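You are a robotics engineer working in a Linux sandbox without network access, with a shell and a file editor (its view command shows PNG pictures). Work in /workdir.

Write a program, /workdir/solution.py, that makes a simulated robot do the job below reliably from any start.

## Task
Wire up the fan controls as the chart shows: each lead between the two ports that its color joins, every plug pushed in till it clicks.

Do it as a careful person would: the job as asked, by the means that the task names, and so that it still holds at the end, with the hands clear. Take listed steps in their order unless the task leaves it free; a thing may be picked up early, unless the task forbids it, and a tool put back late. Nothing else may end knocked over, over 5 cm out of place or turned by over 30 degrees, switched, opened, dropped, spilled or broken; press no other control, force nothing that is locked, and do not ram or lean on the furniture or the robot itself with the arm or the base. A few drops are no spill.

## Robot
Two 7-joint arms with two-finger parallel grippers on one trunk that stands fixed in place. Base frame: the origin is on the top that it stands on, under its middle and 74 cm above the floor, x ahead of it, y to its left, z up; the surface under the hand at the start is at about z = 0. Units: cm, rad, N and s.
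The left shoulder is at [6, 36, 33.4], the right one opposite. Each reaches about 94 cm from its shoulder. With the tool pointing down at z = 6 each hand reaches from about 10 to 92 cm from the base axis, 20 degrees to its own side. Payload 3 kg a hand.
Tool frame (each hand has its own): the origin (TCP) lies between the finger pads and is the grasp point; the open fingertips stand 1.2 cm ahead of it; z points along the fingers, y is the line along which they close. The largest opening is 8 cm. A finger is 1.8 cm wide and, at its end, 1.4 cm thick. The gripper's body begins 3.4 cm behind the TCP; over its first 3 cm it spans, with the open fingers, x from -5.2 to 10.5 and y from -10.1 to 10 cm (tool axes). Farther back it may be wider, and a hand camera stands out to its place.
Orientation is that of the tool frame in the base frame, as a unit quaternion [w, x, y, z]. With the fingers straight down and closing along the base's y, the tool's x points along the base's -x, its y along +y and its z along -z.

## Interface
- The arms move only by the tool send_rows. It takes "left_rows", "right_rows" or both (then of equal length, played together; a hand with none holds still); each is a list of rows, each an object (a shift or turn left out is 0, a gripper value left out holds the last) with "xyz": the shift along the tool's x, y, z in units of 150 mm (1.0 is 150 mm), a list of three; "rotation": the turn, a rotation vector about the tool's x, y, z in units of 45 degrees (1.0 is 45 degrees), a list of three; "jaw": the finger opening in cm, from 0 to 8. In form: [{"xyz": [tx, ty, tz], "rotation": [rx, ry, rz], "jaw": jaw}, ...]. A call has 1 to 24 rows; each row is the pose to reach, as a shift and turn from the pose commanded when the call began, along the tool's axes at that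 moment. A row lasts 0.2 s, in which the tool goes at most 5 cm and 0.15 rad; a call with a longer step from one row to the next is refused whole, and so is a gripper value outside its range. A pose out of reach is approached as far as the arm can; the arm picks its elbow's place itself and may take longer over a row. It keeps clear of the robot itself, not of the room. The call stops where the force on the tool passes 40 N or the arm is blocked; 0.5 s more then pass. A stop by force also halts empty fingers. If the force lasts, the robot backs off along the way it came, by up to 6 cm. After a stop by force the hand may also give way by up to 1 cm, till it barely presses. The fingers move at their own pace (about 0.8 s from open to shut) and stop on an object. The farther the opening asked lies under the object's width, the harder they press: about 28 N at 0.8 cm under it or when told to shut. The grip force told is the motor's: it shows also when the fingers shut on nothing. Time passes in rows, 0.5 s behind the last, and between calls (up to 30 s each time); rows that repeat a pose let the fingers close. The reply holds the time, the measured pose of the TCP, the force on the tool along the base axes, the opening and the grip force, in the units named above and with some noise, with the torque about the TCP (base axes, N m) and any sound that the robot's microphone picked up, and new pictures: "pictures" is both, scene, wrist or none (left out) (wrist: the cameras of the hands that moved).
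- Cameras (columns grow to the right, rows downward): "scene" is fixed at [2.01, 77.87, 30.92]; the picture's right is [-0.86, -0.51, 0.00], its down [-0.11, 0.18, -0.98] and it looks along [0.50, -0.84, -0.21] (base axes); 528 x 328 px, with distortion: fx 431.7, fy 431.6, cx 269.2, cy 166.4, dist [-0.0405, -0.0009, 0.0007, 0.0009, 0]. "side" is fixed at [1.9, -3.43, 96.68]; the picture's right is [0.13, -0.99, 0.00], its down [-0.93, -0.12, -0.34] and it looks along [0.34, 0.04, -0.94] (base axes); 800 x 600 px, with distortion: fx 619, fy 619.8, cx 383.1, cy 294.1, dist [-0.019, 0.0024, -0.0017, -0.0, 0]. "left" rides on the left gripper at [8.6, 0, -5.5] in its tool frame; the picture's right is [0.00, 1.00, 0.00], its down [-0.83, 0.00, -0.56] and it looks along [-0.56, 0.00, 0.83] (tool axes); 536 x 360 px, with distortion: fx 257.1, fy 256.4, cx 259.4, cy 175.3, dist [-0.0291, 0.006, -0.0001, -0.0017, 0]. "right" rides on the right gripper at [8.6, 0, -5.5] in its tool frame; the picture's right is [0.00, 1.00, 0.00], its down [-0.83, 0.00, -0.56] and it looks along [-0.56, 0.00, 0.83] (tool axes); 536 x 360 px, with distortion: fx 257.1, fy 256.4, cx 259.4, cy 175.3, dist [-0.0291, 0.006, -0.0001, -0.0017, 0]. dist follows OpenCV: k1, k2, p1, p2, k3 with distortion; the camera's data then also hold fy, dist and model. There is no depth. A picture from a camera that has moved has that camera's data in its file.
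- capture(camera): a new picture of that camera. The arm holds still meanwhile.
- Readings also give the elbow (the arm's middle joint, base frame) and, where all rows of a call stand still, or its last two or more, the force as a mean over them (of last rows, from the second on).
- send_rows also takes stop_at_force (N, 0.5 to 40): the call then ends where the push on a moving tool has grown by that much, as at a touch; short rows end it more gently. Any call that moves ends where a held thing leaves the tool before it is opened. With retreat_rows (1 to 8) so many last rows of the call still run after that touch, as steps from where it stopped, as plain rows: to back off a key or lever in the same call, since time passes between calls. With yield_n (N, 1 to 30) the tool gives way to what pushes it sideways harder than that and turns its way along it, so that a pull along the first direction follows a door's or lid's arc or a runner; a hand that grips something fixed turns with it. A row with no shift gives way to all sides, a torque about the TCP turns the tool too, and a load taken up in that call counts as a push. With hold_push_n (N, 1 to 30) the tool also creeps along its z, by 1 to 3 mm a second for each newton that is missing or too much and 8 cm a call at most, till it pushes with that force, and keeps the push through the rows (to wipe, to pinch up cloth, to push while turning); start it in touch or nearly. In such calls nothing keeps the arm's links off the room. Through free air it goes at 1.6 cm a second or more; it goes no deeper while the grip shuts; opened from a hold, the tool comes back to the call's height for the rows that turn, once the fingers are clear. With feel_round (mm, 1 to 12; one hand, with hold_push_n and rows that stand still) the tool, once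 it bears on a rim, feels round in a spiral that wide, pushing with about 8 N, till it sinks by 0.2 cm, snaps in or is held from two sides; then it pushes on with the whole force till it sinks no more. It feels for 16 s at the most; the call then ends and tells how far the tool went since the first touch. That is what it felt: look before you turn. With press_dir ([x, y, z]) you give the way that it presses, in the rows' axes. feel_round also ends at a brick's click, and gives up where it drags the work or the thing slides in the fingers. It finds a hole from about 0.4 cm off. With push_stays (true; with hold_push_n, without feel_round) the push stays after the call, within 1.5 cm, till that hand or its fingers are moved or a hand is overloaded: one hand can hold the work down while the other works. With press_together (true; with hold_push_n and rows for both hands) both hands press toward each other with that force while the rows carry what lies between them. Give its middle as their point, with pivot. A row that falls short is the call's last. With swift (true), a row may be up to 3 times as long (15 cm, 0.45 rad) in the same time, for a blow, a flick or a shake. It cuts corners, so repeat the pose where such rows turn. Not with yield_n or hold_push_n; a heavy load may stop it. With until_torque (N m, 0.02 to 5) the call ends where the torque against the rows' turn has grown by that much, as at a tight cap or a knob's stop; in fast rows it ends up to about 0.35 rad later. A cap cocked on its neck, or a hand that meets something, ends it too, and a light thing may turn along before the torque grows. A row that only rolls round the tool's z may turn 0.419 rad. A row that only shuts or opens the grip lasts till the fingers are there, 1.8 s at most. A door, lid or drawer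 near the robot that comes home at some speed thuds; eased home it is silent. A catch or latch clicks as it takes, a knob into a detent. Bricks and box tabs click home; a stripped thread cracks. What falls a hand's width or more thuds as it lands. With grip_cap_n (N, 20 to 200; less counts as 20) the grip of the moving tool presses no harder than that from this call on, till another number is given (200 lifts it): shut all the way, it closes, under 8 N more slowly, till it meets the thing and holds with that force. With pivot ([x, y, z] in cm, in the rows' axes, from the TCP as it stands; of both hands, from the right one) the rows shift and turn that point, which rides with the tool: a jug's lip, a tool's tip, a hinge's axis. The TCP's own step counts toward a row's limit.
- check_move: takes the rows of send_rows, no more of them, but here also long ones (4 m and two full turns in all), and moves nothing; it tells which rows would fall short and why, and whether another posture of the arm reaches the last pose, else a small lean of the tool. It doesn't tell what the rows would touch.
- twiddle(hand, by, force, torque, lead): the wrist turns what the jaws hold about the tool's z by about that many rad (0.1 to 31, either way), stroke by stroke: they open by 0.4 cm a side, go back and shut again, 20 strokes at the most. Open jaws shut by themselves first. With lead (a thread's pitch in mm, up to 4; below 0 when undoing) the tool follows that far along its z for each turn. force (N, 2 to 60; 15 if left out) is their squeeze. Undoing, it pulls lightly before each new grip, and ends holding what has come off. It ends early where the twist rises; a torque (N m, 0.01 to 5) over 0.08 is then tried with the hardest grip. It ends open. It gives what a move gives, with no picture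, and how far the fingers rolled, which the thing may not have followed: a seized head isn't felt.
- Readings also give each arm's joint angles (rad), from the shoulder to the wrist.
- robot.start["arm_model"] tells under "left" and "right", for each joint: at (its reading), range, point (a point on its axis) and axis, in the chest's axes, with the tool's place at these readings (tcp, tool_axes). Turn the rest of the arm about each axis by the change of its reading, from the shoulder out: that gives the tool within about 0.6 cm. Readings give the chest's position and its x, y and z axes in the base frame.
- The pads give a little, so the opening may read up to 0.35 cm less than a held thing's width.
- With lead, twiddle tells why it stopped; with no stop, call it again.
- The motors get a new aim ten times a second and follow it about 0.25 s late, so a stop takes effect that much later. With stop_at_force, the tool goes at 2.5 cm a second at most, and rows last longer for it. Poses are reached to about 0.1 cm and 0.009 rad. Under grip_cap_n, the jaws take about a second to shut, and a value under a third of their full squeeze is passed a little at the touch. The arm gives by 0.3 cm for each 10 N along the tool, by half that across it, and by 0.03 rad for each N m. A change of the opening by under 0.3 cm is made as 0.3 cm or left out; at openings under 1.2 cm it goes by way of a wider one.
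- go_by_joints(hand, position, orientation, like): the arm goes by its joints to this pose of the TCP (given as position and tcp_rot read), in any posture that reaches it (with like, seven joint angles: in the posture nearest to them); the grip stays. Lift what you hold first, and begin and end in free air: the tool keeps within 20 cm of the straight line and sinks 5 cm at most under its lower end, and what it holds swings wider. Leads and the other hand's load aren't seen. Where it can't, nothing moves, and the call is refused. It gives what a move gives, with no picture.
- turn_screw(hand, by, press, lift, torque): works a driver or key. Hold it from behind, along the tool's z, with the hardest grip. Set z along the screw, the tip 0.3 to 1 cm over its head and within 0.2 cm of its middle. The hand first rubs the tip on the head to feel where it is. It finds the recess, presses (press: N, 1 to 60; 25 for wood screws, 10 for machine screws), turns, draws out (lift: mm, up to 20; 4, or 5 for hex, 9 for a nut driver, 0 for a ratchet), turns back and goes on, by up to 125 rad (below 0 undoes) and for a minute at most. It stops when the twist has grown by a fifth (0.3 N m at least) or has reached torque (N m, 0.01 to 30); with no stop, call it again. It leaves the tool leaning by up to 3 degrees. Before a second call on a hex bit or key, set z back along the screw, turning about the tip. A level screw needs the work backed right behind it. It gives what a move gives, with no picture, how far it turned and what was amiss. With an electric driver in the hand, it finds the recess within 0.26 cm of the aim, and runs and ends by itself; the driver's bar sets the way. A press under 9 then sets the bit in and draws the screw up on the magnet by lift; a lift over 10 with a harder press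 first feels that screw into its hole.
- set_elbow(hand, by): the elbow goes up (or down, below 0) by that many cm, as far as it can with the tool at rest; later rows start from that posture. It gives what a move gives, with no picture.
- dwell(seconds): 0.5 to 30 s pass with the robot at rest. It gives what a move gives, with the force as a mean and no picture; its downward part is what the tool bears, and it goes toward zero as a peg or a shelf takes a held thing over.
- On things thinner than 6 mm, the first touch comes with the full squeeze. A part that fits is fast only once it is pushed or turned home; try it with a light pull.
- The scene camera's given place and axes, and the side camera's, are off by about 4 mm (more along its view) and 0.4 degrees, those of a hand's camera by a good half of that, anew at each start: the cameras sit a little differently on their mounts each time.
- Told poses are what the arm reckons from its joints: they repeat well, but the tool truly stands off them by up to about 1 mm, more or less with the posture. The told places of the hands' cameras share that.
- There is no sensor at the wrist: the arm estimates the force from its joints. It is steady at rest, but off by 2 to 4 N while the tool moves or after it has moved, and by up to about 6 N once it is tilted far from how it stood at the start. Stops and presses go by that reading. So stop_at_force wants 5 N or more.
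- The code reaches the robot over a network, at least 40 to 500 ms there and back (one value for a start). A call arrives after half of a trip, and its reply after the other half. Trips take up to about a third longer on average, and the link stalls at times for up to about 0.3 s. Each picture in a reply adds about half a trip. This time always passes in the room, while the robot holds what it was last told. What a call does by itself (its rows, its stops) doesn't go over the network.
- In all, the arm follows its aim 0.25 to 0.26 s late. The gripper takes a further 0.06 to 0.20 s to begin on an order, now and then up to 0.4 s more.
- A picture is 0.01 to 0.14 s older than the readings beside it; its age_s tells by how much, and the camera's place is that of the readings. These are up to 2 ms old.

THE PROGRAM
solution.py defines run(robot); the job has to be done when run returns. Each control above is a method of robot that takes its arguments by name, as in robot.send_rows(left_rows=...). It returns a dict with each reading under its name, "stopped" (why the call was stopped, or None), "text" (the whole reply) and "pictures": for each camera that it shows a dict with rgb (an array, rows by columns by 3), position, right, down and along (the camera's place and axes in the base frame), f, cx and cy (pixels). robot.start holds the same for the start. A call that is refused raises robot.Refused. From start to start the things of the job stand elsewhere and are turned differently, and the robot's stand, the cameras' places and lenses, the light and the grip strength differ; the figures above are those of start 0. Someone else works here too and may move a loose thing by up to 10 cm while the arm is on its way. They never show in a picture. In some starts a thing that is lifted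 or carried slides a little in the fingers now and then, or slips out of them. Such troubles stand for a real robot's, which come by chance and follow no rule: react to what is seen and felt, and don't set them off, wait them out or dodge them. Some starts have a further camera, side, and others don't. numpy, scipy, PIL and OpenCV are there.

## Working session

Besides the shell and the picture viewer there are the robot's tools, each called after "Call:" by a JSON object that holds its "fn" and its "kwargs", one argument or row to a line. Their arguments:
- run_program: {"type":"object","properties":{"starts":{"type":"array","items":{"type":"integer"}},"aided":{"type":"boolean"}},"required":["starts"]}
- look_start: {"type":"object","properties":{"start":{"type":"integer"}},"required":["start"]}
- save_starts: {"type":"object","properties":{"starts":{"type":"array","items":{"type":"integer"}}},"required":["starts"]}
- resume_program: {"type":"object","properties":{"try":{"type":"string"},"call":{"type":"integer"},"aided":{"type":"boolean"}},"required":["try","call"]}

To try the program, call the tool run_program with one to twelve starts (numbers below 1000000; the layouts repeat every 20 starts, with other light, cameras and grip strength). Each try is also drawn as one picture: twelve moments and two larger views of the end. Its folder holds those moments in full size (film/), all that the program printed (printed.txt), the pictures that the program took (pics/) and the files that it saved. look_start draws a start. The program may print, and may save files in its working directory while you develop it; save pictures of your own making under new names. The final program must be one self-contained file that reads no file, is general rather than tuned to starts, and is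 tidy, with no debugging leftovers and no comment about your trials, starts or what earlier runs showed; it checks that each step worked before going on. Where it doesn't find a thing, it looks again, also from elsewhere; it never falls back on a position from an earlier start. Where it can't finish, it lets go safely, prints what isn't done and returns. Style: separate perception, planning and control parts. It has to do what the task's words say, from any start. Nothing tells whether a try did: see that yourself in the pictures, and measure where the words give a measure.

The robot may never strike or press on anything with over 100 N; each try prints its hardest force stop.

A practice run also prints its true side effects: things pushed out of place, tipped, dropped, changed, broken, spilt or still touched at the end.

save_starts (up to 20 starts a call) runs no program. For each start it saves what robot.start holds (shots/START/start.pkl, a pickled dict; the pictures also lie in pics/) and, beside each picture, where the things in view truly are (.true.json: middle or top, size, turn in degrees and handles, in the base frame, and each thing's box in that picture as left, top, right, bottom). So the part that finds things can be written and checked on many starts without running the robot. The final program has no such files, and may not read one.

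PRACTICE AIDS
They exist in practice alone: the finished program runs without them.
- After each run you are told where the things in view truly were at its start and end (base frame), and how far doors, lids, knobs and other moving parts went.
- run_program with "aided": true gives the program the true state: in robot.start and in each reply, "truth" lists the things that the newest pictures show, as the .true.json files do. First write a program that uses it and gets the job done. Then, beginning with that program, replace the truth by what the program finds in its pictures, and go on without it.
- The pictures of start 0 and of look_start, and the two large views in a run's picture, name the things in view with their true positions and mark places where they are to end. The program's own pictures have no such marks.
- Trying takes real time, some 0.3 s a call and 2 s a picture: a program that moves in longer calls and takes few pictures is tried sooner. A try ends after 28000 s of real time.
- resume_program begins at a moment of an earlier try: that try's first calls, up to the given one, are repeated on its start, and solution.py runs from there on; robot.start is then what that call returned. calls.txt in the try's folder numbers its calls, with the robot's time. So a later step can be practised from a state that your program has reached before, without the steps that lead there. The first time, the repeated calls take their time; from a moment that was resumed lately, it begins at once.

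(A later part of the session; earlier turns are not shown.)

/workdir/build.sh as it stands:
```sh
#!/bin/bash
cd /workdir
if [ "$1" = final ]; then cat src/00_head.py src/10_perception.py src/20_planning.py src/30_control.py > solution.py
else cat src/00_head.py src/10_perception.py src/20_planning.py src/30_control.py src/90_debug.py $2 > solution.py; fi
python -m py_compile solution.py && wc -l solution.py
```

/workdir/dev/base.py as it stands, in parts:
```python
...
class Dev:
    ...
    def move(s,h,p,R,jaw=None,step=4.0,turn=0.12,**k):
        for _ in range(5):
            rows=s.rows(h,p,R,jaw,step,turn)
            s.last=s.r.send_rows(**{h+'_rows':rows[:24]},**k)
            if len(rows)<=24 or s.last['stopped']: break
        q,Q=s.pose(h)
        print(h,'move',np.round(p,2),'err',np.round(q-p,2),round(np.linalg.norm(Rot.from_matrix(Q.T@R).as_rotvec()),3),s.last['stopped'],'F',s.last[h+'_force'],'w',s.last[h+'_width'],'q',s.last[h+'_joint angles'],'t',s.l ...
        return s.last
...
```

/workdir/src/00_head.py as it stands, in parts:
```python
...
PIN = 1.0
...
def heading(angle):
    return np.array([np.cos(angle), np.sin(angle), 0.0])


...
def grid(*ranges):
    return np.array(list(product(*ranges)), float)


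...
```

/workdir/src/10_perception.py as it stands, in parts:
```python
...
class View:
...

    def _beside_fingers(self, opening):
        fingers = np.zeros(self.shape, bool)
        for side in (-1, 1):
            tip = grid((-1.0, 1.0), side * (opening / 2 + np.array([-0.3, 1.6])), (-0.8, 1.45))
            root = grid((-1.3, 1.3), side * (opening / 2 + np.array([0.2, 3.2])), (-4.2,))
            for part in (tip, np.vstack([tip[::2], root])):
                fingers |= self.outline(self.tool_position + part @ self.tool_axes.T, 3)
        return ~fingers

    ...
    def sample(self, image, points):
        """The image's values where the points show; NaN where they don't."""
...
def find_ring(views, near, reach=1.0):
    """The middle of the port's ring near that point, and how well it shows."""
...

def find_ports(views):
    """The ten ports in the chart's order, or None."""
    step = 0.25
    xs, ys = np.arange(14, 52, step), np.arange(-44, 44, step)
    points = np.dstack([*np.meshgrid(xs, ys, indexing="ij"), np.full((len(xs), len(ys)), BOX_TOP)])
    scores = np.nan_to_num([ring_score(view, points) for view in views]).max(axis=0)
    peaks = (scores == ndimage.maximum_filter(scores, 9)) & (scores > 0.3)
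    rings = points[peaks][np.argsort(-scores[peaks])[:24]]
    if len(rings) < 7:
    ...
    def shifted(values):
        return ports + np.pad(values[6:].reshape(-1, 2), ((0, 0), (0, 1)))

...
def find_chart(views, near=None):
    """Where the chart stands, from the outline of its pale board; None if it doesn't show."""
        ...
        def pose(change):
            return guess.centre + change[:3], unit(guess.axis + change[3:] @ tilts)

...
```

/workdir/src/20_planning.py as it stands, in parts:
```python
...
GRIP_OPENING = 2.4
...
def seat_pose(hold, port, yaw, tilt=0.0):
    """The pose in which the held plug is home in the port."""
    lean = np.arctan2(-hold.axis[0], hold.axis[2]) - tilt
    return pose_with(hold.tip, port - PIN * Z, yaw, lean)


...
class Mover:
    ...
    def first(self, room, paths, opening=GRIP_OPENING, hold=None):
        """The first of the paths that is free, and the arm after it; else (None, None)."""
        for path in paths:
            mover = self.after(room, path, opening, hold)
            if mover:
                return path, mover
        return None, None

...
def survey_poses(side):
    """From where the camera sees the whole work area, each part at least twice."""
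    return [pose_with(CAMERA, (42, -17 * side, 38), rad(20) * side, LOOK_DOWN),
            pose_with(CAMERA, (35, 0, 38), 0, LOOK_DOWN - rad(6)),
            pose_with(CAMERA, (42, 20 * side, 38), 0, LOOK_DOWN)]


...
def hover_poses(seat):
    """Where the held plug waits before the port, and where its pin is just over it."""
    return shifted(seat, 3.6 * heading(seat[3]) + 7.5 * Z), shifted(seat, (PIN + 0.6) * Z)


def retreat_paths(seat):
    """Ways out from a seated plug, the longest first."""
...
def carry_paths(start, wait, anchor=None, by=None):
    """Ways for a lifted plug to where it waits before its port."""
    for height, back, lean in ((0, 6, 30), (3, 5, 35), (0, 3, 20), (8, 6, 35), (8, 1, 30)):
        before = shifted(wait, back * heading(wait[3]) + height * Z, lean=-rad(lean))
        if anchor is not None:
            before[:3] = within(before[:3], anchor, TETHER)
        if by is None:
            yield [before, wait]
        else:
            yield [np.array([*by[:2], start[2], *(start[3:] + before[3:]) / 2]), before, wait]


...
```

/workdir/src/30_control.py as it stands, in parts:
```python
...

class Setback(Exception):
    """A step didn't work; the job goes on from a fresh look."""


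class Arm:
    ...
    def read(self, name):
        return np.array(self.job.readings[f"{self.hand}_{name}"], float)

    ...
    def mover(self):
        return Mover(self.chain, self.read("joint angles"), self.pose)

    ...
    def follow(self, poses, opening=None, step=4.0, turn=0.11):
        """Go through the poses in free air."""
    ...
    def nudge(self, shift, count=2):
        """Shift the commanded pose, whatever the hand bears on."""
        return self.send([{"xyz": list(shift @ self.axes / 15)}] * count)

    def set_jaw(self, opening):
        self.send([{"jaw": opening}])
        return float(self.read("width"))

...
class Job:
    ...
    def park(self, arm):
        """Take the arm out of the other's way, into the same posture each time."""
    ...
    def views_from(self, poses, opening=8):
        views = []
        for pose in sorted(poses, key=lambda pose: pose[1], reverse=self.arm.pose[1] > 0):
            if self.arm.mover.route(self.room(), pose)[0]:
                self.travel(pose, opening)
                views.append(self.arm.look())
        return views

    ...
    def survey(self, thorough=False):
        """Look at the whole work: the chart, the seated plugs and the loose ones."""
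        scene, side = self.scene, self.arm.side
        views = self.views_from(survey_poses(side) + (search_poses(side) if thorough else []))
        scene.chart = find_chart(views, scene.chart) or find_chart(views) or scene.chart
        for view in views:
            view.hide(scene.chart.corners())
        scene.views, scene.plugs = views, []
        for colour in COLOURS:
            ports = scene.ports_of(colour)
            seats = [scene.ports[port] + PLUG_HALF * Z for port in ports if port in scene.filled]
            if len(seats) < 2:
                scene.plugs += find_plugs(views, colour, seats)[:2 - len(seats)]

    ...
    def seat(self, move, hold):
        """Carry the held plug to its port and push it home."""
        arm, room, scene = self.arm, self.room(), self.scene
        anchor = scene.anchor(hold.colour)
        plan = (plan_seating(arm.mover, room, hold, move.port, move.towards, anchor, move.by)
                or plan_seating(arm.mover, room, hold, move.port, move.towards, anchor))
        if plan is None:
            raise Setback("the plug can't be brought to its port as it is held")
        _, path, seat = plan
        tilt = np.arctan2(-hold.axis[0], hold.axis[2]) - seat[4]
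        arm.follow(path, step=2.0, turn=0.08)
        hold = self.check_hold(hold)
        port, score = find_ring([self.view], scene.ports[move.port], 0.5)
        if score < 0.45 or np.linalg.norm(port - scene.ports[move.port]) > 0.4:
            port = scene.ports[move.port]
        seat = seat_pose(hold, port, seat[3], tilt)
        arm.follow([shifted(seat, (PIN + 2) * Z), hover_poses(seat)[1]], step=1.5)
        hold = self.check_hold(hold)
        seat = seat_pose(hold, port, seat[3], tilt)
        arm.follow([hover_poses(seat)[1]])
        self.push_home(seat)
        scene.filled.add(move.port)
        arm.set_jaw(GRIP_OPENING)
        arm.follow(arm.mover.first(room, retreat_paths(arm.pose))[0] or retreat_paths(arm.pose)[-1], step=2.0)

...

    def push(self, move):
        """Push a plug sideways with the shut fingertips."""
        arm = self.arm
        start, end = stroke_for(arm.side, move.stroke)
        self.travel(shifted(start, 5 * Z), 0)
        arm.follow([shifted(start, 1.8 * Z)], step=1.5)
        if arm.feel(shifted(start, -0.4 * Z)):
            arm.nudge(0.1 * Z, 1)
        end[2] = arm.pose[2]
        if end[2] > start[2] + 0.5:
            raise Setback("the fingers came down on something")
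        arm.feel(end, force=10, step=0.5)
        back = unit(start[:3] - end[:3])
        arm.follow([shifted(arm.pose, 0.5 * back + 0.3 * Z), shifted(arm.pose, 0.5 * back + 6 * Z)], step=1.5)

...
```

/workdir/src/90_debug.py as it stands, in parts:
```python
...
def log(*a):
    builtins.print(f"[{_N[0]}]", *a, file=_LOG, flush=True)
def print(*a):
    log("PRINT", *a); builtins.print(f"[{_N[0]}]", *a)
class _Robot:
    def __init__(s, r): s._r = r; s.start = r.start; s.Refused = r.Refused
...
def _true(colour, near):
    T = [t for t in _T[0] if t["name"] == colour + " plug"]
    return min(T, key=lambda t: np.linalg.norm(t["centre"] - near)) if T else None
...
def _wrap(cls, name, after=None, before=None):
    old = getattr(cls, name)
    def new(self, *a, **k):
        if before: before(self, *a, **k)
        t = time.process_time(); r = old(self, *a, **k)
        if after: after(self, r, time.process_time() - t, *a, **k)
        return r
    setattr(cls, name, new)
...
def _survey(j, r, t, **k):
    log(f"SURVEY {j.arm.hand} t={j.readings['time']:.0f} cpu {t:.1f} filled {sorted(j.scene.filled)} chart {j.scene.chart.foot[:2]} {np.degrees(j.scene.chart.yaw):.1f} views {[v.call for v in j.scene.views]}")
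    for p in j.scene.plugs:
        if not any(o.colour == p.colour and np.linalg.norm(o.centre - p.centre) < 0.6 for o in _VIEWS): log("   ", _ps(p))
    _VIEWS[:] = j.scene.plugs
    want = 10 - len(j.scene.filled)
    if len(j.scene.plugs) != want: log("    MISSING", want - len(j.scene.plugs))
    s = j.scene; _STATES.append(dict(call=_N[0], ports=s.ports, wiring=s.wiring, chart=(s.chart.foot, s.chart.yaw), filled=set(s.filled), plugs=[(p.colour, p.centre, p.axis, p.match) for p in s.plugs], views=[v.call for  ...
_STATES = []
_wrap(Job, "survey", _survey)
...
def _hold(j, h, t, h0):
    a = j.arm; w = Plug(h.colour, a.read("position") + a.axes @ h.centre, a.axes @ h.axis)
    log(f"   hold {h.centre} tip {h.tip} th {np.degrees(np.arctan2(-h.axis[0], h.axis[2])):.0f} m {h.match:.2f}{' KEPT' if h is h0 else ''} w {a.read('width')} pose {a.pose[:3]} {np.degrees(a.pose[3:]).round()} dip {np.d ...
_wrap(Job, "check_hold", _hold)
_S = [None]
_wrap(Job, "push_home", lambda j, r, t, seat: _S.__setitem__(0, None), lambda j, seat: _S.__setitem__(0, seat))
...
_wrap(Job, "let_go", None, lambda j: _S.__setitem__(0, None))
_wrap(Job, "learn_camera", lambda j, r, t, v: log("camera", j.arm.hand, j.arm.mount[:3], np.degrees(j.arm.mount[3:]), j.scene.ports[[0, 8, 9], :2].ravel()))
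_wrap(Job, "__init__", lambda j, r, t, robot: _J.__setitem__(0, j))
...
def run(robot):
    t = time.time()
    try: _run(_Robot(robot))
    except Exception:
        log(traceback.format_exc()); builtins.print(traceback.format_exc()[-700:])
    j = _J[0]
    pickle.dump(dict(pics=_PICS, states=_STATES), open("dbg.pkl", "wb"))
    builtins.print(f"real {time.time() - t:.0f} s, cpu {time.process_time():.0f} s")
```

```bash
cd /workdir; for s in 12 0 4; do grep -v "^\[..\]     [a-z]" runs/013_start$s/dbg.txt | cut -c1-330; echo; done
```

```text
[15] camera left [ 0.01 -0.3   0.62] [-0.11  0.16 -0.03] [ 25.96  26.5   26.02 -24.46  38.81 -26.43]
[30] camera right [-0.13  0.1  -0.01] [ 0.03 -0.02 -0.16] [ 25.87  26.66  25.88 -24.35  38.67 -26.36]
[36] SURVEY right t=68 cpu 5.2 filled [] chart [52.56 -0.5 ] -1.1 views [32, 34, 36]
[36] MOVE cpu 2.9 right cost 0.8 blue [33.79 19.28  0.55] yaw 90 dip 4 m 0.87 -> port 3 towards [ 32.47 -16.96   0.  ] by None
[38]    refind blue [33.84 19.27  0.65] yaw 89 dip 0 m 0.87  err [-0.06  0.17  0.05] true dip 0
[40]    refind blue [33.89 19.32  0.65] yaw 88 dip 0 m 0.93  err [-0.01  0.22  0.05] true dip 0
[46]    hold [-0.3   0.    1.07] tip [-2.49  0.    1.78] th 72 m 0.00 KEPT w 1.19 pose [33.8  16.65 11.61] [88. 15.] dip 33  err [-0.    0.16 -0.1 ] true dip 33
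[49]    hold [-0.3   0.    1.07] tip [-2.49  0.    1.78] th 72 m 0.00 KEPT w 1.19 pose [30.43  7.74 12.62] [-0. 72.] dip 90  err [ 0.01  0.04 -0.1 ] true dip 89
[51]    hold [-0.3   0.    1.07] tip [-2.49  0.    1.78] th 72 m 0.00 KEPT w 1.19 pose [26.7   7.61  6.66] [-0. 72.] dip 90  err [-0.02  0.01 -0.16] true dip 89
[53] hover [26.78  7.67  6.72  0.    1.26] true [25.9, 7.6, 6.2] tilt 1 inhand [-0.15 -0.01  1.03]
[81] x ['-0.45: 1.03', '-0.3: 1.04', '-0.2: 1.01', '-0.1: 0.90', '0: 1.00', '0.1: 0.77', '0.2: 1.02', '0.3: 0.86', '0.45: 0.98'] true [26.3, 7.6, 6.3] tilt 2 inhand [-0.13 -0.03  1.07]
[109] y ['-0.45: 1.00', '-0.3: 0.97', '-0.2: 0.86', '-0.1: 0.94', '0: 0.90', '0.1: 0.93', '0.2: 1.01', '0.3: 1.02', '0.45: 1.01'] true [25.8, 8.1, 6.3] tilt 1 inhand [-0.14 -0.02  0.97]
[112]    heard None stopped stopped in row 3 (right hand): it sank and bears again, or is held from two sides; the commanded pose is now the measured one
[112]    feel_round ['the right tool went since the first touch: [-0.4, -0.01, -0.45]', 'stopped in row 3 (right hand): it sank and bears again, or is held from two sides; the commanded pose is now the measured one']
[113] round (0.4, 0) 6 8.1s [ 0.06 -0.08  0.57] [ 1.5 -0.6  1.6] true [26.0, 7.6, 5.2] tilt 2 inhand [-0.21  0.03  0.95]
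[117]    heard None stopped stopped in row 3 (right hand): it sank and bears again, or is held from two sides; the commanded pose is now the measured one
[117]    feel_round ['the right tool went since the first touch: [0.55, -0.18, -0.42]', 'stopped in row 3 (right hand): it sank and bears again, or is held from two sides; the commanded pose is now the measured one']
[118] round (-0.6, 0) 8 8.9s [ 0.01 -0.13  0.58] [ 2.8 -1.1  2.6] true [25.9, 7.5, 5.3] tilt 2 inhand [-0.11 -0.03  0.97]
[122]    heard None stopped stopped in row 3 (right hand): it sank and bears again, or is held from two sides; the commanded pose is now the measured one
[122]    feel_round ['the right tool went since the first touch: [-0.13, -0.63, -0.46]', 'stopped in row 3 (right hand): it sank and bears again, or is held from two sides; the commanded pose is now the measured one']
[123] round (0, 0.5) 6 13.6s [-0.04 -0.09  0.53] [2.7 0.  1.7] true [25.9, 7.5, 5.2] tilt 3 inhand [-0.17 -0.06  0.94]
[127]    feel_round ['the right tool went since the first touch: [-0.75, -0.15, -0.39]']
[128] round (0.8, 0) 12 18.0s [ 0.06 -0.18  0.56] [2.1 1.8 7.1] true [26.0, 7.5, 5.3] tilt 1 inhand [-0.11  0.01  0.92]
[131] nudge [ 0.03 -0.14  0.85] [ 1.5 -3.5  2.7]
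[132] nudge [ 0.03 -0.14  0.8 ] [ 1.4 -3.8  3.7]
[133] nudge [ 0.02 -0.13  0.75] [ 1.7 -4.   5. ]
[134] nudge [ 0.01 -0.14  0.69] [ 1.6 -4.3  5.3]
[135] nudge [ 0.01 -0.14  0.64] [ 1.7 -5.2  8.7]
[136] nudge [ 0.02 -0.13  0.57] [ 1.6 -5.5 10. ]
[137] nudge [ 0.02 -0.12  0.54] [ 1.7 -5.9 11.6]
[138] nudge [ 0.03 -0.13  0.47] [ 1.7 -6.  13.3]
[139] nudge [ 0.03 -0.13  0.45] [ 1.5 -6.3 14.7]
[140] nudge [ 0.03 -0.15  0.36] [ 1.4 -6.8 15.5]
[141] nudge [ 0.05 -0.12  0.09] [ 2.4 -5.7 12.1]
[142] nudge [ 0.06 -0.11  0.08] [ 1.8 -6.4 15. ]
[143] true [26.0, 7.5, 5.0] tilt 1 inhand [ 0.07 -0.06  0.86]

[15] camera left [0.06 0.02 0.09] [-0.08  0.08 -0.05] [ 25.92  26.6   25.99 -24.41  38.78 -26.42]
[30] camera right [-0.12  0.01  0.42] [-0.33  0.11  0.1 ] [ 26.08  26.52  26.07 -24.4   38.84 -26.45]
[36] SURVEY right t=70 cpu 4.9 filled [] chart [53.85 11.04] -1.2 views [32, 34, 36]
[36] MOVE cpu 2.2 left cost 0.6 blue [ 33.05 -13.06   0.37] yaw -94 dip 7 m 0.81 -> port 4 towards [35.36 23.13  0.  ] by None
[41]    refind blue [ 33.   -13.12   0.65] yaw -94 dip 0 m 0.83  err [-0.    0.08  0.05] true dip 0
[43]    refind blue [ 32.95 -13.11   0.65] yaw -93 dip 0 m 0.89  err [-0.05  0.09  0.05] true dip 0
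[49]    hold [-0.33 -0.    0.91] tip [-2.53 -0.    1.61] th 72 m 0.00 KEPT w 1.2 pose [ 33.12 -10.43  11.49] [-93.  15.] dip 32  err [0.02 0.08 0.02] true dip 32
[52]    hold [-0.33 -0.    0.91] tip [-2.53 -0.    1.61] th 72 m 0.00 KEPT w 1.2 pose [30.48 -0.52 12.6 ] [ 0. 73.] dip 90  err [ 0.11 -0.02  0.01] true dip 90
[54]    hold [-0.33 -0.    0.91] tip [-2.53 -0.    1.61] th 72 m 0.00 KEPT w 1.2 pose [26.82 -0.36  6.69] [ 0. 72.] dip 90  err [ 0.05  0.04 -0.01] true dip 89
[56] hover [26.84 -0.46  6.7  -0.    1.26] true [26.1, -0.5, 6.1] tilt 1 inhand [-0.34 -0.05  0.9 ]
[84] x ['-0.45: 1.13', '-0.3: 1.11', '-0.2: 0.96', '-0.1: 0.88', '0: 1.11', '0.1: 0.93', '0.2: 1.13', '0.3: 1.06', '0.45: 0.81'] true [26.4, -0.5, 6.2] tilt 10 inhand [-0.19 -0.08  0.95]
[112] y ['-0.45: 1.07', '-0.3: 1.08', '-0.2: 1.09', '-0.1: 1.06', '0: 1.07', '0.1: 1.08', '0.2: 1.06', '0.3: 1.07', '0.45: 1.07'] true [25.8, 0.0, 6.2] tilt 10 inhand [-0.2  -0.01  1.01]
[115]    feel_round ['the left tool went since the first touch: [-0.22, 0.02, -0.17]']
[116] round (0.4, 0) 6 17.3s [0.24 0.02 0.65] [-2.3 -9.   8.2] true [26.2, -0.5, 5.3] tilt 7 inhand [-0.17 -0.05  0.97]
[120]    feel_round ['the left tool went since the first touch: [0.54, 0.08, -0.45]']
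[121] round (-0.6, 0) 8 17.3s [-0.07  0.07  0.58] [  5.6 -10.7   7.1] true [26.0, -0.5, 5.3] tilt 1 inhand [-0.13 -0.12  0.85]
[125]    heard None stopped stopped in row 3 (left hand): it sank and bears again, or is held from two sides; the commanded pose is now the measured one
[125]    feel_round ['the left tool went since the first touch: [-0.1, -0.35, -0.43]', 'stopped in row 3 (left hand): it sank and bears again, or is held from two sides; the commanded pose is now the measured one']
[126] round (0, 0.5) 6 7.7s [-0.07  0.09  0.6 ] [-0.4 -2.4  2. ] true [26.0, -0.4, 5.3] tilt 1 inhand [-0.15 -0.01  0.86]
[130]    feel_round ['the left tool went since the first touch: [0.22, 0.62, -0.01]']
[131] round (0.8, 0) 12 17.4s [1.08 0.63 0.99] [-4.8 -2.7  9.3] true [27.1, 0.1, 5.7] tilt 1 inhand [-0.13 -0.07  0.9 ]
[134] nudge [ 0.19 -0.    0.98] [-1.  -0.9  3.6]
[135] nudge [ 0.2  -0.    0.98] [-1.2 -0.4  7.3]
[136] nudge [ 0.2  -0.    0.98] [-1.4  0.4 11.1]
[137] nudge [ 0.21 -0.01  0.98] [-1.7  1.  14.6]
[138] nudge [ 0.21 -0.01  0.98] [-2.   1.7 18.2]
[139] nudge [ 0.21 -0.01  0.97] [-2.2  2.2 21.7]
[140] nudge [ 0.21 -0.01  0.97] [-1.5  0.4 24.8]
[141] nudge [ 0.22 -0.03  0.97] [-2.6  3.  28.7]
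[142] nudge [ 0.23 -0.03  0.96] [-1.6  0.8 31.7]
[143] nudge [ 0.24 -0.03  0.96] [-2.   1.8 35.4]
[144] nudge [ 0.25 -0.01  0.89] [-2.1  2.1 35.9]
[145] nudge [ 0.28 -0.02  0.73] [-2.   2.6 36.2]
[146] true [26.4, -0.5, 5.7] tilt 2 inhand [ 0.09 -0.02  0.73]

[15] camera left [0.03 0.08 0.17] [ 0.09  0.03 -0.15] [ 25.9   26.58  26.01 -24.45  38.82 -26.45]
[30] camera right [-0.08  0.24  0.35] [-0.24  0.15 -0.2 ] [ 25.78  26.75  25.88 -24.26  38.65 -26.25]
[36] SURVEY right t=72 cpu 5.1 filled [] chart [53.15  7.78] -2.1 views [32, 34, 36]
[36] MOVE cpu 3.0 right cost 0.2 red [36.56 24.7   0.54] yaw 96 dip 1 m 0.91 -> port 1 towards [37.43 -4.95  0.  ] by None
[38]    refind red [36.61 24.71  0.65] yaw 96 dip 0 m 0.88  err [-0.19  0.21  0.05] true dip 0
[40]    refind red [36.69 24.71  0.65] yaw 96 dip 0 m 0.93  err [-0.11  0.21  0.05] true dip 0
[46]    hold [-0.41  0.    1.1 ] tip [-2.6   0.    1.82] th 72 m 0.00 KEPT w 1.19 pose [37.08 22.14 11.6 ] [96. 15.] dip 33  err [-0.13  0.14 -0.07] true dip 33
[49]    hold [-0.41  0.    1.1 ] tip [-2.6   0.    1.82] th 72 m 0.00 KEPT w 1.19 pose [30.26 18.58 12.81] [10. 72.] dip 90  err [-0.15  0.02 -0.12] true dip 89
[51]    hold [-0.41  0.    1.1 ] tip [-2.6   0.    1.82] th 72 m 0.00 KEPT w 1.19 pose [26.67 17.84  6.77] [10. 72.] dip 90  err [-0.13  0.08 -0.16] true dip 89
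[53] hover [26.7  17.9   6.83  0.17  1.26] true [26.0, 17.8, 6.2] tilt 0 inhand [-0.32 -0.04  0.96]
[81] x ['-0.45: 1.05', '-0.3: 1.05', '-0.2: 1.04', '-0.1: 0.96', '0: 1.05', '0.1: 1.01', '0.2: 1.03', '0.3: 1.06', '0.45: 1.02'] true [26.3, 17.8, 6.3] tilt 1 inhand [-0.28 -0.02  0.98]
[109] y ['-0.45: 0.95', '-0.3: 0.84', '-0.2: 0.83', '-0.1: 0.88', '0: 0.96', '0.1: 1.05', '0.2: 1.05', '0.3: 1.04', '0.45: 1.04'] true [25.8, 18.1, 6.2] tilt 1 inhand [-0.32 -0.08  0.98]
[112]    heard None stopped stopped in row 3 (right hand): it sank and bears again, or is held from two sides; the commanded pose is now the measured one
[112]    feel_round ['the right tool went since the first touch: [-0.05, -0.13, -0.48]', 'stopped in row 3 (right hand): it sank and bears again, or is held from two sides; the commanded pose is now the measured one']
[113] round (0.4, 0) 6 12.0s [ 0.33 -0.09  0.55] [-0.4  0.1  2.3] true [26.2, 17.6, 5.3] tilt 5 inhand [-0.2  -0.05  0.96]
[117]    feel_round ['the right tool went since the first touch: [0.82, -0.19, -0.4]']
[118] round (-0.6, 0) 8 17.4s [ 0.22 -0.23  0.55] [-1.   8.7  6.8] true [26.1, 17.5, 5.3] tilt 2 inhand [-0.2  -0.04  0.94]
[122]    heard None stopped stopped in row 3 (right hand): it sank and bears again, or is held from two sides; the commanded pose is now the measured one
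[122]    feel_round ['the right tool went since the first touch: [-0.14, -0.7, -0.41]', 'stopped in row 3 (right hand): it sank and bears again, or is held from two sides; the commanded pose is now the measured one']
[123] round (0, 0.5) 6 16.0s [-0.17 -0.16  0.48] [0.1 0.2 1.6] true [25.8, 17.5, 5.3] tilt 6 inhand [-0.16 -0.08  0.85]
[127]    feel_round ['the right tool went since the first touch: [-0.63, 0.08, -0.07]']
[128] round (0.8, 0) 12 17.4s [0.16 0.22 0.77] [ 1.7 -5.6  9. ] true [26.2, 17.9, 5.6] tilt 12 inhand [-0.17 -0.1   0.78]
[131] nudge [-0.07  0.1   0.76] [ 0.2 -1.   4.2]
[132] nudge [-0.07  0.1   0.76] [ 0.1 -1.9  7. ]
[133] nudge [-0.07  0.1   0.76] [-0.1 -2.9 10. ]
[134] nudge [-0.06  0.11  0.76] [-0.4 -3.7 12.7]
[135] nudge [-0.06  0.11  0.76] [-0.5 -4.5 15.6]
[136] nudge [-0.06  0.11  0.76] [-0.7 -5.2 18.4]
[137] nudge [-0.06  0.12  0.76] [-1.1 -6.1 21.2]
[138] nudge [-0.06  0.12  0.76] [-1.2 -7.1 24. ]
[139] nudge [-0.07  0.1   0.65] [-1.1 -7.5 24.2]
[140] nudge [-0.07  0.11  0.53] [-1.9 -7.7 24.5]
[141] nudge [-0.09  0.1   0.39] [-2.  -7.9 24.3]
[142] nudge [-0.1   0.09  0.3 ] [-2.3 -7.6 24.6]
[143] true [25.8, 17.8, 5.6] tilt 17 inhand [ 0.32 -0.04  0.76]
```

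```bash
cd /workdir && ls runs; for d in runs/00[5-9]*; do echo == $d; grep -n -i -B7 -A3 "snap" $d/printed.txt | cut -c1-260 | head -36; done | head -90
```

```text
002_start0
003_start0
004_start0
005_start0
006_start0
007_start0
008_start0
009_start0
011_start1
011_start11
011_start14
011_start16
011_start19
011_start3
011_start4
011_start5
011_start6
011_start9
012_start0
012_start12
013_start0
013_start12
013_start4
== runs/005_start0
== runs/006_start0
8-6 [27.07, 7.58, 6.03] [-1.6, -1.5, 8.5] ([], [])
9-7 [27.06, 7.59, 5.98] [-1.8, -1.1, 10.9] ([], [])
10-8 [27.07, 7.59, 5.94] [-2.2, -0.9, 13.2] ([], [])
11-9 [27.08, 7.57, 5.88] [-2.2, -0.9, 15.3] ([], [])
12-10 [27.15, 7.59, 5.81] [-2.0, -1.1, 18.5] ([], [])
13-11 [27.12, 7.56, 5.62] [-0.5, 0.0, 14.9] ([], [])
14-12 [27.13, 7.57, 5.59] [-0.4, 0.2, 15.0] ([], [])
15:13 [27.12, 7.57, 5.45] [-0.5, 0.3, 15.2] (['heard: snap'], [('heard', 'snap')])
16-14 [27.12, 7.57, 5.42] [-0.7, 0.6, 16.3] ([], [])
17-15 [27.12, 7.56, 5.41] [-1.5, 1.3, 21.0] ([], [])
18-   plug [26.0, 7.5, 4.7] yaw 170.0 tilt 0 [2.5, 7.0] in tool [-0.19  0.06  1.31] others [([32.9, -14.1, 1.2], 62)] [([[22.5, 3.8, 12.1], [31.7, -12.8, 2.2], [31.7, -12.8, 2.2], [26.0, 7.5, 6.8]], 12.2)]
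== runs/007_start0
== runs/008_start0
21-1 [26.75, -0.36, 6.42] [1.5, -1.6, 2.0] [-0.08, 0.01, 0.15] None
22-2 [26.79, -0.39, 6.24] [2.6, -5.0, 2.1] [-0.16, 0.04, -0.02] None
23-3 [26.79, -0.4, 6.1] [2.7, -5.2, 4.2] [-0.2, 0.04, -0.02] None
24-4 [26.81, -0.39, 5.98] [2.1, -4.3, 7.0] [-0.14, 0.11, 0.07] None
25-5 [26.82, -0.4, 5.89] [2.2, -4.2, 9.0] [-0.12, 0.12, 0.01] None
26-6 [26.82, -0.41, 5.78] [2.1, -3.6, 13.1] [-0.03, 0.15, -0.09] None
27-7 [26.81, -0.44, 5.67] [1.8, -2.4, 18.6] [-0.06, 0.09, -0.09] None
28:8 [26.8, -0.4, 5.42] [1.7, -2.9, 15.3] [0.0, 0.03, -0.18] snap
29-   plug [26.0, -0.5, 4.9] yaw 10.0 tilt 1 [2.6, 7.2] in tool [-0.26 -0.1   0.92] others [([35.8, 24.3, 0.9], 80)] [([[24.8, 1.5, 10.3], [26.0, -0.5, 7.4], [34.5, 22.7, 1.2], [34.5, 22.7, 1.2]], 10.4)]
30-left move [31.76 -0.33  8.35] err [-0.03  0.03 -0.04] 0.002 None F [0.3, -1.1, 0.9] w 2.39 q [0.298, 0.785, 0.393, 1.88, 0.433, 1.581, 0.487] t 39.6
31-   plug [26.0, -0.5, 4.9] yaw 10.0 tilt 1 [2.6, 7.2] in tool [-1.48 -0.21  6.5 ] others [([35.8, 24.3, 0.9], 80)] [([[24.8, 1.5, 10.2], [26.0, -0.5, 7.4], [34.5, 22.7, 1.2], [34.5, 22.7, 1.2]], 10.4)]
== runs/009_start0
```

```bash
cd /workdir && python - <<'E'
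p='src/10_perception.py'; s=open(p).read()
s=s.replace('''def find_ports(views):''','''def find_hole(view, near):
    """The middle of a port's hole, seen between the fingers from close by; None if it is hidden."""
    view = view.with_fingers()
    ring, score = find_ring([view], near, 0.6)
    offsets = grid(*[np.arange(-0.5, 0.51, 0.04)] * 2, (0,))
    offsets = offsets[np.linalg.norm(offsets, axis=1) < 0.5]
    for _ in range(2):
        light = view.sample(view.value, ring + offsets)
        hole, rim = np.percentile(light, (10, 75))
        dark = np.clip((rim - light) / (rim - hole + 1e-6) - 0.3, 0, 0.5) + 1e-9
        ring = ring + dark @ offsets / dark.sum()
    return ring if score > 0.4 and np.linalg.norm(ring - near) < 0.6 else None


def find_ports(views):''')
s=s.replace('''    def _beside_fingers(self, opening):''','''    def with_fingers(self):
        view = copy(self)
        view.clear = np.ones(self.shape, bool)
        return view

    def _beside_fingers(self, opening):''')
open(p,'w').write(s)
p='src/20_planning.py'; s=open(p).read()
s=s.replace("return shifted(seat, 3.6 * heading(seat[3]) + 7.5 * Z), shifted(seat, (PIN + 0.6) * Z)","return shifted(seat, 7.5 * Z - 0.2 * heading(seat[3])), shifted(seat, (PIN + 0.5) * Z)")
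s=s.replace("for height, back, lean in ((0, 6, 30), (3, 5, 35), (0, 3, 20), (8, 6, 35), (8, 1, 30)):","for height, back, lean in ((0, 9, 30), (3, 8, 35), (0, 5, 20), (8, 9, 35), (8, 3, 30)):")
open(p,'w').write(s)
p='src/30_control.py'; s=open(p).read()
a=s.index("        port, score = find_ring([self.view]"); b=s.index('    def push(self, move):')
s=s[:a]+'''        port = find_hole(self.view, scene.ports[move.port])
        seat = seat_pose(hold, scene.ports[move.port] if port is None else port, seat[3], tilt)
        self.push_home(seat)
        scene.filled.add(move.port)
        arm.set_jaw(GRIP_OPENING)
        arm.follow(arm.mover.first(room, retreat_paths(arm.pose))[0] or retreat_paths(arm.pose)[-1], step=2.0)

    def push_home(self, seat):
        arm = self.arm
        ahead, left = heading(seat[3]), heading(seat[3] + np.pi / 2)
        self.sounds = ""
        arm.follow([shifted(seat, (PIN + 2) * Z)], step=1.5)
        for along, aside in SEARCH:
            arm.follow([hover_poses(shifted(seat, along * ahead + aside * left))[1]], step=1.0)
            if self.press(seat[2]):
                break
            arm.follow([shifted(arm.pose, 0.4 * Z)])
        if "snap" not in self.sounds:
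            raise Setback("the plug didn't click")

    def press(self, home):
        """Push down in small steps till the click. False if the pin stands beside the hole."""
        arm = self.arm
        free = arm.read("force")[2]
        while "snap" not in self.sounds:
            before = arm.pose[2]
            stopped = arm.nudge(-0.15 * Z)
            height, push = arm.pose[2] - home, arm.read("force")[2] - free
            if push > 8 and before - arm.pose[2] < 0.025 and height > 0.55:
                return False
            if stopped or push > 32 or height < -0.35:
                return True
        arm.nudge(-0.15 * Z)
        return True

'''+s[b:]
s=s.replace('''class Setback(Exception):''','''# Where to try for a hole, along the fingers and across them.
SEARCH = ((0, 0), (0.2, 0), (-0.2, 0), (0, 0.2), (0, -0.2), (0.42, 0), (-0.42, 0), (0.65, 0), (-0.65, 0))


class Setback(Exception):''')
s=s.replace('''        scene.chart = find_chart(views, scene.chart)''','''        if not views:
            self.park(self.arm)
            views = self.views_from(survey_poses(side))
        scene.chart = find_chart(views, scene.chart)''')
open(p,'w').write(s)
p='src/90_debug.py'; s=open(p).read()
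a=s.index('_S = [None]'); b=s.index('_wrap(Job, "learn_camera"')
s=s[:a]+'''_S = []
def _sent(a, r, t, rows, **k):
    if _S: _S.append((a.pose[2] - _S[0], a.read("force")[2]))
def _pressed(j, r, t, home):
    log(f"   press {r} at {j.arm.pose[:2]} grip {j.arm.read('gripper_force')}:", " ".join(f"{h:.2f}/{f:.0f}" for h, f in _S[1:])); _S.clear()
_wrap(Job, "press", _pressed, lambda j, home: _S.__setitem__(slice(None), [home]))
_wrap(Arm, "send", _sent)
_fh = find_hole
def find_hole(view, near):
    r = _fh(view, near); log("   hole", r if r is None else f"{r[:2]} shift {(r - near)[:2]}"); return r
'''+s[b:]
s=s.replace('''    want = 10 - len(j.scene.filled)''','''    log("    seated:", [(t["name"][:3], t["centre"], t.get("tilt")) for t in _T[0] if "plug" in t["name"] and t["centre"][2] > 4.3 and str(t["centre"]) not in _SEEN and not _SEEN.add(str(t["centre"]))])
    want = 10 - len(j.scene.filled)''').replace("_STATES = []","_STATES = []; _SEEN = set()")
s=s.replace('''w {a.read('width')} pose''','''true {(_true(h.colour, w.centre)['centre'] - a.pose[:3]) @ a.axes if _true(h.colour, w.centre) else None} w {a.read('width')} pose''')
s=s.replace('''    builtins.print(f"real''','''    if _T[0]: log("END", [(t["name"][:3], t["centre"]) for t in _T[0] if "plug" in t["name"]])
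    builtins.print(f"real''')
s=s.replace('''    log("PRINT", *a); builtins.print(f"[{_N[0]}]", *a)''','''    log("PRINT", *a)
    if " lead: " not in a[0]: builtins.print(f"[{_N[0]}]", *a)''')
open(p,'w').write(s)
E
./build.sh
```

```text
1535 solution.py
```

Call:
{"fn": "run_program", "kwargs": {
  "starts": [12,17,4,8],
  "aided": true
}}

```text
start 12: the program ran to its end; ended at 801 s after 489 calls; force stops 1, the hardest at 40 N; side effects: none; picture: runs/014_start12/film.png
truly, at the start (base frame, cm): blue lead middle [33.2, 1.0, 0.3]; blue plug middle [33.9, 19.1, 0.6], turned 177.0 degrees; blue plug middle [32.7, -17.2, 0.6], turned -1.0 degrees; green lead middle [39.8, 7.3, 0.3]; green plug middle [39.5, 25.5, 0.6], turned -180.0 degrees; green plug middle [40.2, -10.8, 0.6], turned 2.0 degrees; red lead middle [42.9, 0.9, 0.3]; red plug middle [43.2, 19.1, 0.6], turned 179.0 degrees; red plug middle [42.9, -17.3, 0.6], turned 0.0 degrees; yellow lead middle [46.1, 1.0, 0.3]; yellow plug middle [46.2, 19.2, 0.6], turned 179.0 degrees; yellow plug middle [46.2, -17.2, 0.6], turned 1.0 degrees; black lead middle [49.7, 1.0, 0.3]; black plug middle [49.8, 19.2, 0.6], turned 179.0 degrees; black plug middle [49.8, -17.2, 0.6], turned 1.0 degrees; wiring chart middle [62.3, -0.8, 13.3], turned -91.0 degrees
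truly, at the end (base frame, cm): blue lead middle [21.5, 3.3, 12.8]; blue plug middle [25.9, 7.5, 4.8], turned 170.0 degrees; blue plug middle [25.9, -0.5, 4.8], turned 30.0 degrees; green lead middle [29.4, -19.7, 11.5]; green plug middle [25.9, -10.5, 4.8], turned 174.0 degrees; green plug middle [38.8, -26.6, 4.8], turned 60.0 degrees; red lead middle [22.6, 21.4, 13.6]; red plug middle [25.9, 17.5, 4.8], turned 153.0 degrees; red plug middle [26.0, 26.5, 4.7], turned 42.0 degrees; yellow lead middle [25.1, -21.1, 14.4]; yellow plug middle [26.0, -15.5, 4.7], turned -69.0 degrees; yellow plug middle [25.9, -24.5, 4.8], turned -34.0 degrees; black lead middle [25.0, 3.2, 8.3]; black plug middle [26.0, 12.5, 4.8], turned -161.0 degrees; black plug middle [25.9, -5.5, 4.8], turned 17.0 degrees
[489] All five leads are plugged in.
real 865 s, cpu 90 s

start 17: the program ran to its end; ended at 753 s after 489 calls; force stops 1, the hardest at 58 N; side effects: none; picture: runs/014_start17/film.png
truly, at the start (base frame, cm): blue lead middle [34.6, 3.2, 0.3]; blue plug middle [35.2, 21.3, 0.6], turned 178.0 degrees; blue plug middle [34.1, -15.0, 0.6], turned -1.0 degrees; green lead middle [37.8, 3.9, 0.3]; green plug middle [38.6, 22.1, 0.6], turned 177.0 degrees; green plug middle [37.2, -14.3, 0.6], turned -2.0 degrees; red lead middle [42.2, 3.6, 0.3]; red plug middle [42.8, 21.7, 0.6], turned 178.0 degrees; red plug middle [41.8, -14.6, 0.6], turned -1.0 degrees; yellow lead middle [47.7, -6.2, 0.3]; yellow plug middle [46.0, 11.9, 0.6], turned -175.0 degrees; yellow plug middle [50.1, -24.2, 0.6], turned 5.0 degrees; black lead middle [48.2, 1.1, 0.4]; black plug middle [47.7, 19.3, 0.6], turned 2.0 degrees; black plug middle [47.0, -16.9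, 0.7], turned 179.0 degrees; wiring chart middle [62.7, 9.2, 13.3], turned -89.0 degrees
truly, at the end (base frame, cm): blue lead middle [24.9, -0.4, 8.7]; blue plug middle [26.0, 7.5, 4.7], turned 176.0 degrees; blue plug middle [26.0, -0.6, 4.7], turned 27.0 degrees; green lead middle [32.1, -15.2, 8.7]; green plug middle [26.0, -10.5, 4.7], turned -176.0 degrees; green plug middle [38.8, -26.5, 4.7], turned 46.0 degrees; red lead middle [27.7, 16.1, 8.8]; red plug middle [26.0, 17.5, 4.8], turned -179.0 degrees; red plug middle [26.0, 26.5, 4.8], turned 26.0 degrees; yellow lead middle [21.6, -18.3, 12.0]; yellow plug middle [25.9, -15.5, 4.8], turned 136.0 degrees; yellow plug middle [25.9, -24.5, 4.8], turned 37.0 degrees; black lead middle [26.5, 5.6, 12.4]; black plug middle [26.0, 12.5, 4.8], turned 166.0 degrees; black plug middle [26.0, -5.5, 4.7], turned -9.0 degrees
[489] All five leads are plugged in.
real 937 s, cpu 89 s

start 4: the program ran to its end; ended at 1017 s after 580 calls; force stops 16, the hardest at 86 N; side effects: none; picture: runs/014_start4/film.png
truly, at the start (base frame, cm): blue lead middle [33.4, 1.0, 0.3]; blue plug middle [32.6, 19.1, 0.6], turned -178.0 degrees; blue plug middle [34.3, -17.2, 0.6], turned 3.0 degrees; green lead middle [37.4, -0.9, 0.3]; green plug middle [38.0, 17.3, 0.7], turned -175.0 degrees; green plug middle [37.2, -19.0, 0.6], turned -1.0 degrees; red lead middle [38.7, 6.5, 0.3]; red plug middle [36.8, 24.5, 0.6], turned -175.0 degrees; red plug middle [40.9, -11.6, 0.6], turned 7.0 degrees; yellow lead middle [46.5, -8.5, 0.3]; yellow plug middle [46.0, 9.7, 0.6], turned -179.0 degrees; yellow plug middle [47.3, -26.6, 0.6], turned 3.0 degrees; black lead middle [48.5, 6.5, 0.3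]; black plug middle [48.8, 24.7, 0.6], turned 179.0 degrees; black plug middle [48.3, -11.7, 0.6], turned 0.0 degrees; wiring chart middle [62.9, 6.8, 13.3], turned -93.0 degrees
truly, at the end (base frame, cm): blue lead middle [33.7, 0.8, 0.3]; blue plug middle [32.2, 19.0, 0.7], turned -175.0 degrees; blue plug middle [34.2, -17.3, 0.7], turned 8.0 degrees; green lead middle [32.1, -16.9, 4.0]; green plug middle [30.2, -0.3, 0.6], turned 177.0 degrees; green plug middle [38.8, -26.5, 4.7], turned 167.0 degrees; red lead middle [27.3, 16.6, 7.1]; red plug middle [26.0, 17.5, 4.8], turned -178.0 degrees; red plug middle [26.0, 26.5, 4.8], turned 28.0 degrees; yellow lead middle [21.8, -18.3, 11.9]; yellow plug middle [25.9, -15.5, 4.8], turned 100.0 degrees; yellow plug middle [26.0, -24.5, 4.7], turned 37.0 degrees; black lead middle [25.3, 2.8, 13.4]; black plug middle [26.1, 12.5, 4.8], turned -71.0 degrees; black plug middle [26.0, -5.5, 4.7], turned 79.0 degrees
[578] Stopped: the right arm was held up: it fell short
[580] Not plugged in: wall LIGHT, receiver LIGHT IN, receiver LIGHT OUT
real 1087 s, cpu 102 s

start 8: the program ran to its end; ended at 559 s after 337 calls; force stops 2, the hardest at 55 N; side effects: none; picture: runs/014_start8/film.png
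truly, at the start (base frame, cm): blue lead middle [34.9, 3.3, 0.3]; blue plug middle [34.8, 21.5, 0.6], turned 180.0 degrees; blue plug middle [35.1, -14.9, 0.6], turned 1.0 degrees; green lead middle [38.5, 3.8, 0.3]; green plug middle [38.4, 22.0, 0.6], turned 180.0 degrees; green plug middle [38.6, -14.4, 0.6], turned 1.0 degrees; red lead middle [42.5, 1.0, 0.3]; red plug middle [42.6, 19.2, 0.6], turned 179.0 degrees; red plug middle [42.6, -17.2, 0.6], turned 1.0 degrees; yellow lead middle [47.4, -6.2, 0.3]; yellow plug middle [45.8, 11.8, 0.6], turned -175.0 degrees; yellow plug middle [49.3, -24.3, 0.6], turned 6.0 degrees; black lead middle [51.6, -5.7, 0.3]; black plug middle [50.2, 12.4, 0.6], turned -176.0 degrees; black plug middle [53.3, -23.8, 0.6], turned 6.0 degrees; wiring chart middle [63.2, 8.8, 13.3], turned -92.0 degrees
truly, at the end (base frame, cm): blue lead middle [22.0, 5.3, 12.9]; blue plug middle [25.9, 7.5, 4.8], turned 156.0 degrees; blue plug middle [25.9, -0.5, 4.8], turned -2.0 degrees; green lead middle [29.1, 1.4, 5.7]; green plug middle [39.8, 13.1, 0.7], turned 121.0 degrees; green plug middle [26.0, -10.5, 4.7], turned -19.0 degrees; red lead middle [28.1, 15.8, 8.5]; red plug middle [26.1, 17.4, 4.8], turned 179.0 degrees; red plug middle [26.0, 26.4, 4.8], turned 44.0 degrees; yellow lead middle [47.9, -6.1, 0.3]; yellow plug middle [45.5, 11.9, 0.7], turned 14.0 degrees; yellow plug middle [51.4, -24.0, 0.7], turned -170.0 degrees; black lead middle [27.9, 6.0, 12.0]; black plug middle [26.1, 12.5, 4.8], turned 154.0 degrees; black plug middle [26.0, -5.4, 4.8], turned -22.0 degrees
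[333] Stopped: the right arm was held up: stopped in row 4 (right hand): the force on the tool passed its limit at 54 N (the readings are from after the stop); the commanded pose is now the measured one
[337] Not plugged in: receiver FAN OUT, motor POWER, lamp POWER
real 684 s, cpu 78 s
```

```bash
cd /workdir && cat > tmp/brief.sh <<'E'
#!/bin/bash
# brief.sh run [from] [to]
grep -v "^\[[0-9]*\]     [a-z]* \[\|heard snap\|seated: \[\]\|camera\|refind" runs/$1/dbg.txt | awk -v a=${2:-0} -v b=${3:-99999} '{n=substr($1,2)+0; if (n>=a && n<=b) print}' | sed -e 's/ m 0.00 KEPT//; s/ tip \[[^]]*\]//; s/ chart .* views/ views/; s/ cpu [0-9.]*//; s/; the commanded pose.*//; s/(the readings.*//; s/  */ /g' | cut -c1-210
E
chmod +x tmp/brief.sh; tmp/brief.sh 014_start12 | grep -v "hold\|SURVEY"
```

```text
[36] MOVE right cost 0.8 blue [33.79 19.25 0.55] yaw 90 dip 5 m 0.89 -> port 3 towards [ 32.44 -16.96 0. ] by None
[49] hole [25.82 7.53] shift [-0.04 -0.14]
[64] press True at [26.84 7.5 ] grip 40.4: 1.36/1 1.20/2 1.08/1 0.97/2 0.88/4 0.78/8 0.70/9 0.65/13 0.56/16 0.54/18 0.50/21 0.24/19 0.11/20
[72] seated: [('blu', [25.9, 7.5, 4.8], 4)]
[72] MOVE left cost -2.0 blue [ 32.42 -16.48 0.76] yaw -73 dip 23 m 0.87 -> port 4 towards [25.87 7.68 6.8 ] by None
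[88] hole [25.88 -0.42] shift [ 0.02 -0.08]
[95] press False at [27.12 -0.44] grip 41.0: 1.30/-1 1.21/-1 1.04/-1 1.03/2 1.03/10
[103] press False at [27.3 -0.45] grip 40.9: 1.38/-2 1.26/-2 1.07/-2 1.05/2 1.04/6 1.04/14
[118] press True at [26.91 -0.45] grip 40.7: 1.36/-1 1.21/-2 1.07/-1 0.98/2 0.91/4 0.81/7 0.74/8 0.67/12 0.62/16 0.56/19 0.35/18 0.23/18 0.15/22
[126] seated: [('blu', [25.9, -0.5, 4.8], 4)]
[126] MOVE right cost 2.4 red [43.12 19.08 0.43] yaw 90 dip 1 m 0.91 -> port 1 towards [37.08 -5.22 0. ] by None
[136] PRINT red lead: the fingers came down on something
[144] MOVE left cost 3.2 red [ 42.74 -17.12 0.32] yaw -90 dip -1 m 0.89 -> port 0 towards [44. 10.96 0. ] by [ 47.67 -20.82 0. ]
[160] hole [25.84 26.46] shift [-0.05 -0.25]
[173] press True at [26.67 26.92] grip 41.1: 1.38/0 1.26/0 1.12/1 0.99/3 0.93/4 0.77/7 0.68/9 0.55/10 0.43/10 0.29/10 0.26/16
[181] seated: [('red', [25.9, 26.5, 4.7], 2)]
[181] MOVE left cost -1.7 red [41.51 10.8 0.44] yaw -18 dip 1 m 0.91 -> port 1 towards [25.89 26.71 6.8 ] by None
[193] hole [25.83 17.56] shift [-0.05 -0.12]
[203] press True at [26.73 17.54] grip 41.0: 1.42/3 1.29/5 1.19/6 1.12/10 1.07/13 0.95/14 0.74/13 0.67/16
[211] seated: [('red', [25.9, 17.5, 4.8], 4), ('red', [26.0, 26.5, 4.7], 2)]
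[211] MOVE left cost 2.7 yellow [46.08 19.18 0.41] yaw 90 dip 1 m 0.90 -> push [-4.25 -0.01] [0.15 0. ]
[214] heard None stopped stopped in row 11 (left hand): the force on the tool passed its limit at 40 N 
[223] MOVE right cost 1.9 yellow [41.89 18.79 0.36] yaw 103 dip 3 m 0.90 -> port 7 towards [ 45.58 -17.01 0. ] by None
[239] hole [ 25.91 -15.46] shift [ 0.06 -0.09]
[252] press True at [ 26.79 -15.03] grip 41.0: 1.37/1 1.21/1 0.99/1 0.91/2 0.78/4 0.67/6 0.59/8 0.49/10 0.32/9 0.15/9 0.06/10
[260] seated: [('yel', [26.0, -15.5, 4.7], 1)]
[260] MOVE right cost -1.5 yellow [ 46.32 -20.85 0.52] yaw 20 dip 14 m 0.79 -> port 8 towards [ 25.84 -15.38 6.8 ] by None
[271] hole [ 25.88 -24.47] shift [ 0.02 -0.11]
[284] press True at [ 26.08 -24.47] grip 41.2: 1.33/0 1.19/0 1.11/1 0.94/3 0.85/5 0.78/9 0.70/11 0.62/15 0.49/16 0.29/16 0.27/17
[292] seated: [('yel', [25.9, -24.5, 4.8], 3)]
[292] MOVE left cost 0.3 green [ 39.93 -10.65 0.45] yaw -88 dip 5 m 0.89 -> port 9 towards [38.95 -0.86 0. ] by None
[307] hole [ 38.71 -26.58] shift [ 0.06 -0.22]
[317] press False at [ 39.19 -25.83] grip 40.8: 1.39/-1 1.21/-1 1.07/0 1.02/1 0.93/4 0.87/6 0.79/8 0.77/10
[332] press True at [ 39.22 -25.78] grip 41.1: 1.31/-1 1.17/-1 1.09/1 1.01/2 0.91/4 0.87/6 0.82/8 0.73/10 0.68/13 0.63/15 0.46/15 0.30/15 0.21/16
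[340] seated: [('gre', [38.8, -26.6, 4.8], 3)]
[340] MOVE right cost 0.3 green [35.19 -1.67 0.54] yaw 74 dip -12 m 0.86 -> push [ 4.08 -1.2 ] [163.64 0. ]
[356] MOVE right cost -1.8 green [39.13 -2.35 0.43] yaw 57 dip -4 m 0.88 -> port 6 towards [ 38.65 -26.36 6.8 ] by None
[368] hole [ 25.83 -10.46] shift [-0.03 -0.11]
[383] press True at [ 26.78 -10.49] grip 41.0: 1.29/1 1.21/1 1.00/1 0.92/4 0.82/5 0.76/8 0.67/12 0.59/15 0.54/17 0.51/21 0.27/19 0.11/19 0.11/25
[391] seated: [('gre', [25.9, -10.5, 4.8], 3)]
[391] MOVE right cost 3.2 black [49.67 19.31 0.45] yaw 90 dip 3 m 0.82 -> push [-8.25 -0.03] [ 0.18 -12. ]
[403] MOVE right cost 0.6 black [41.47 17.8 0.5 ] yaw 120 dip 2 m 0.83 -> port 2 towards [41.8 -7.23 0. ] by None
[417] hole [25.88 12.54] shift [ 0.01 -0.14]
[434] press True at [26.8 12.68] grip 41.4: 1.34/1 1.17/1 1.05/2 0.91/2 0.72/2 0.66/3 0.56/6 0.50/9 0.43/10 0.36/13 0.27/17 0.22/19 0.02/17 -0.09/17 -0.18/19
[442] seated: [('bla', [25.9, 12.5, 4.8], 2)]
[442] MOVE left cost -1.7 black [41.03 -7.25 0.25] yaw -27 dip -0 m 0.75 -> port 5 towards [25.87 12.68 6.8 ] by None
[456] hole [25.85 -5.41] shift [-0.01 -0.07]
[466] press False at [26.8 -5.47] grip 40.5: 1.41/-1 1.31/-1 1.15/2 1.05/4 0.98/6 0.89/8 0.81/12 0.79/14
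[479] press True at [26.81 -5.46] grip 40.9: 1.31/-1 1.23/0 1.08/2 1.01/4 0.96/6 0.84/8 0.79/11 0.72/14 0.52/12 0.39/13 0.32/14
[487] seated: [('bla', [26.0, 12.5, 4.8], 1), ('bla', [25.9, -5.5, 4.8], 3)]
[489] PRINT All five leads are plugged in.
[489] END [('blu', [25.9, 7.5, 4.8]), ('blu', [25.9, -0.5, 4.8]), ('gre', [25.9, -10.5, 4.8]), ('gre', [38.8, -26.6, 4.8]), ('red', [25.9, 17.5, 4.8]), ('red', [26.0, 26.5, 4.7]), ('yel', [26.0, -15.5, 4.7]), (
```

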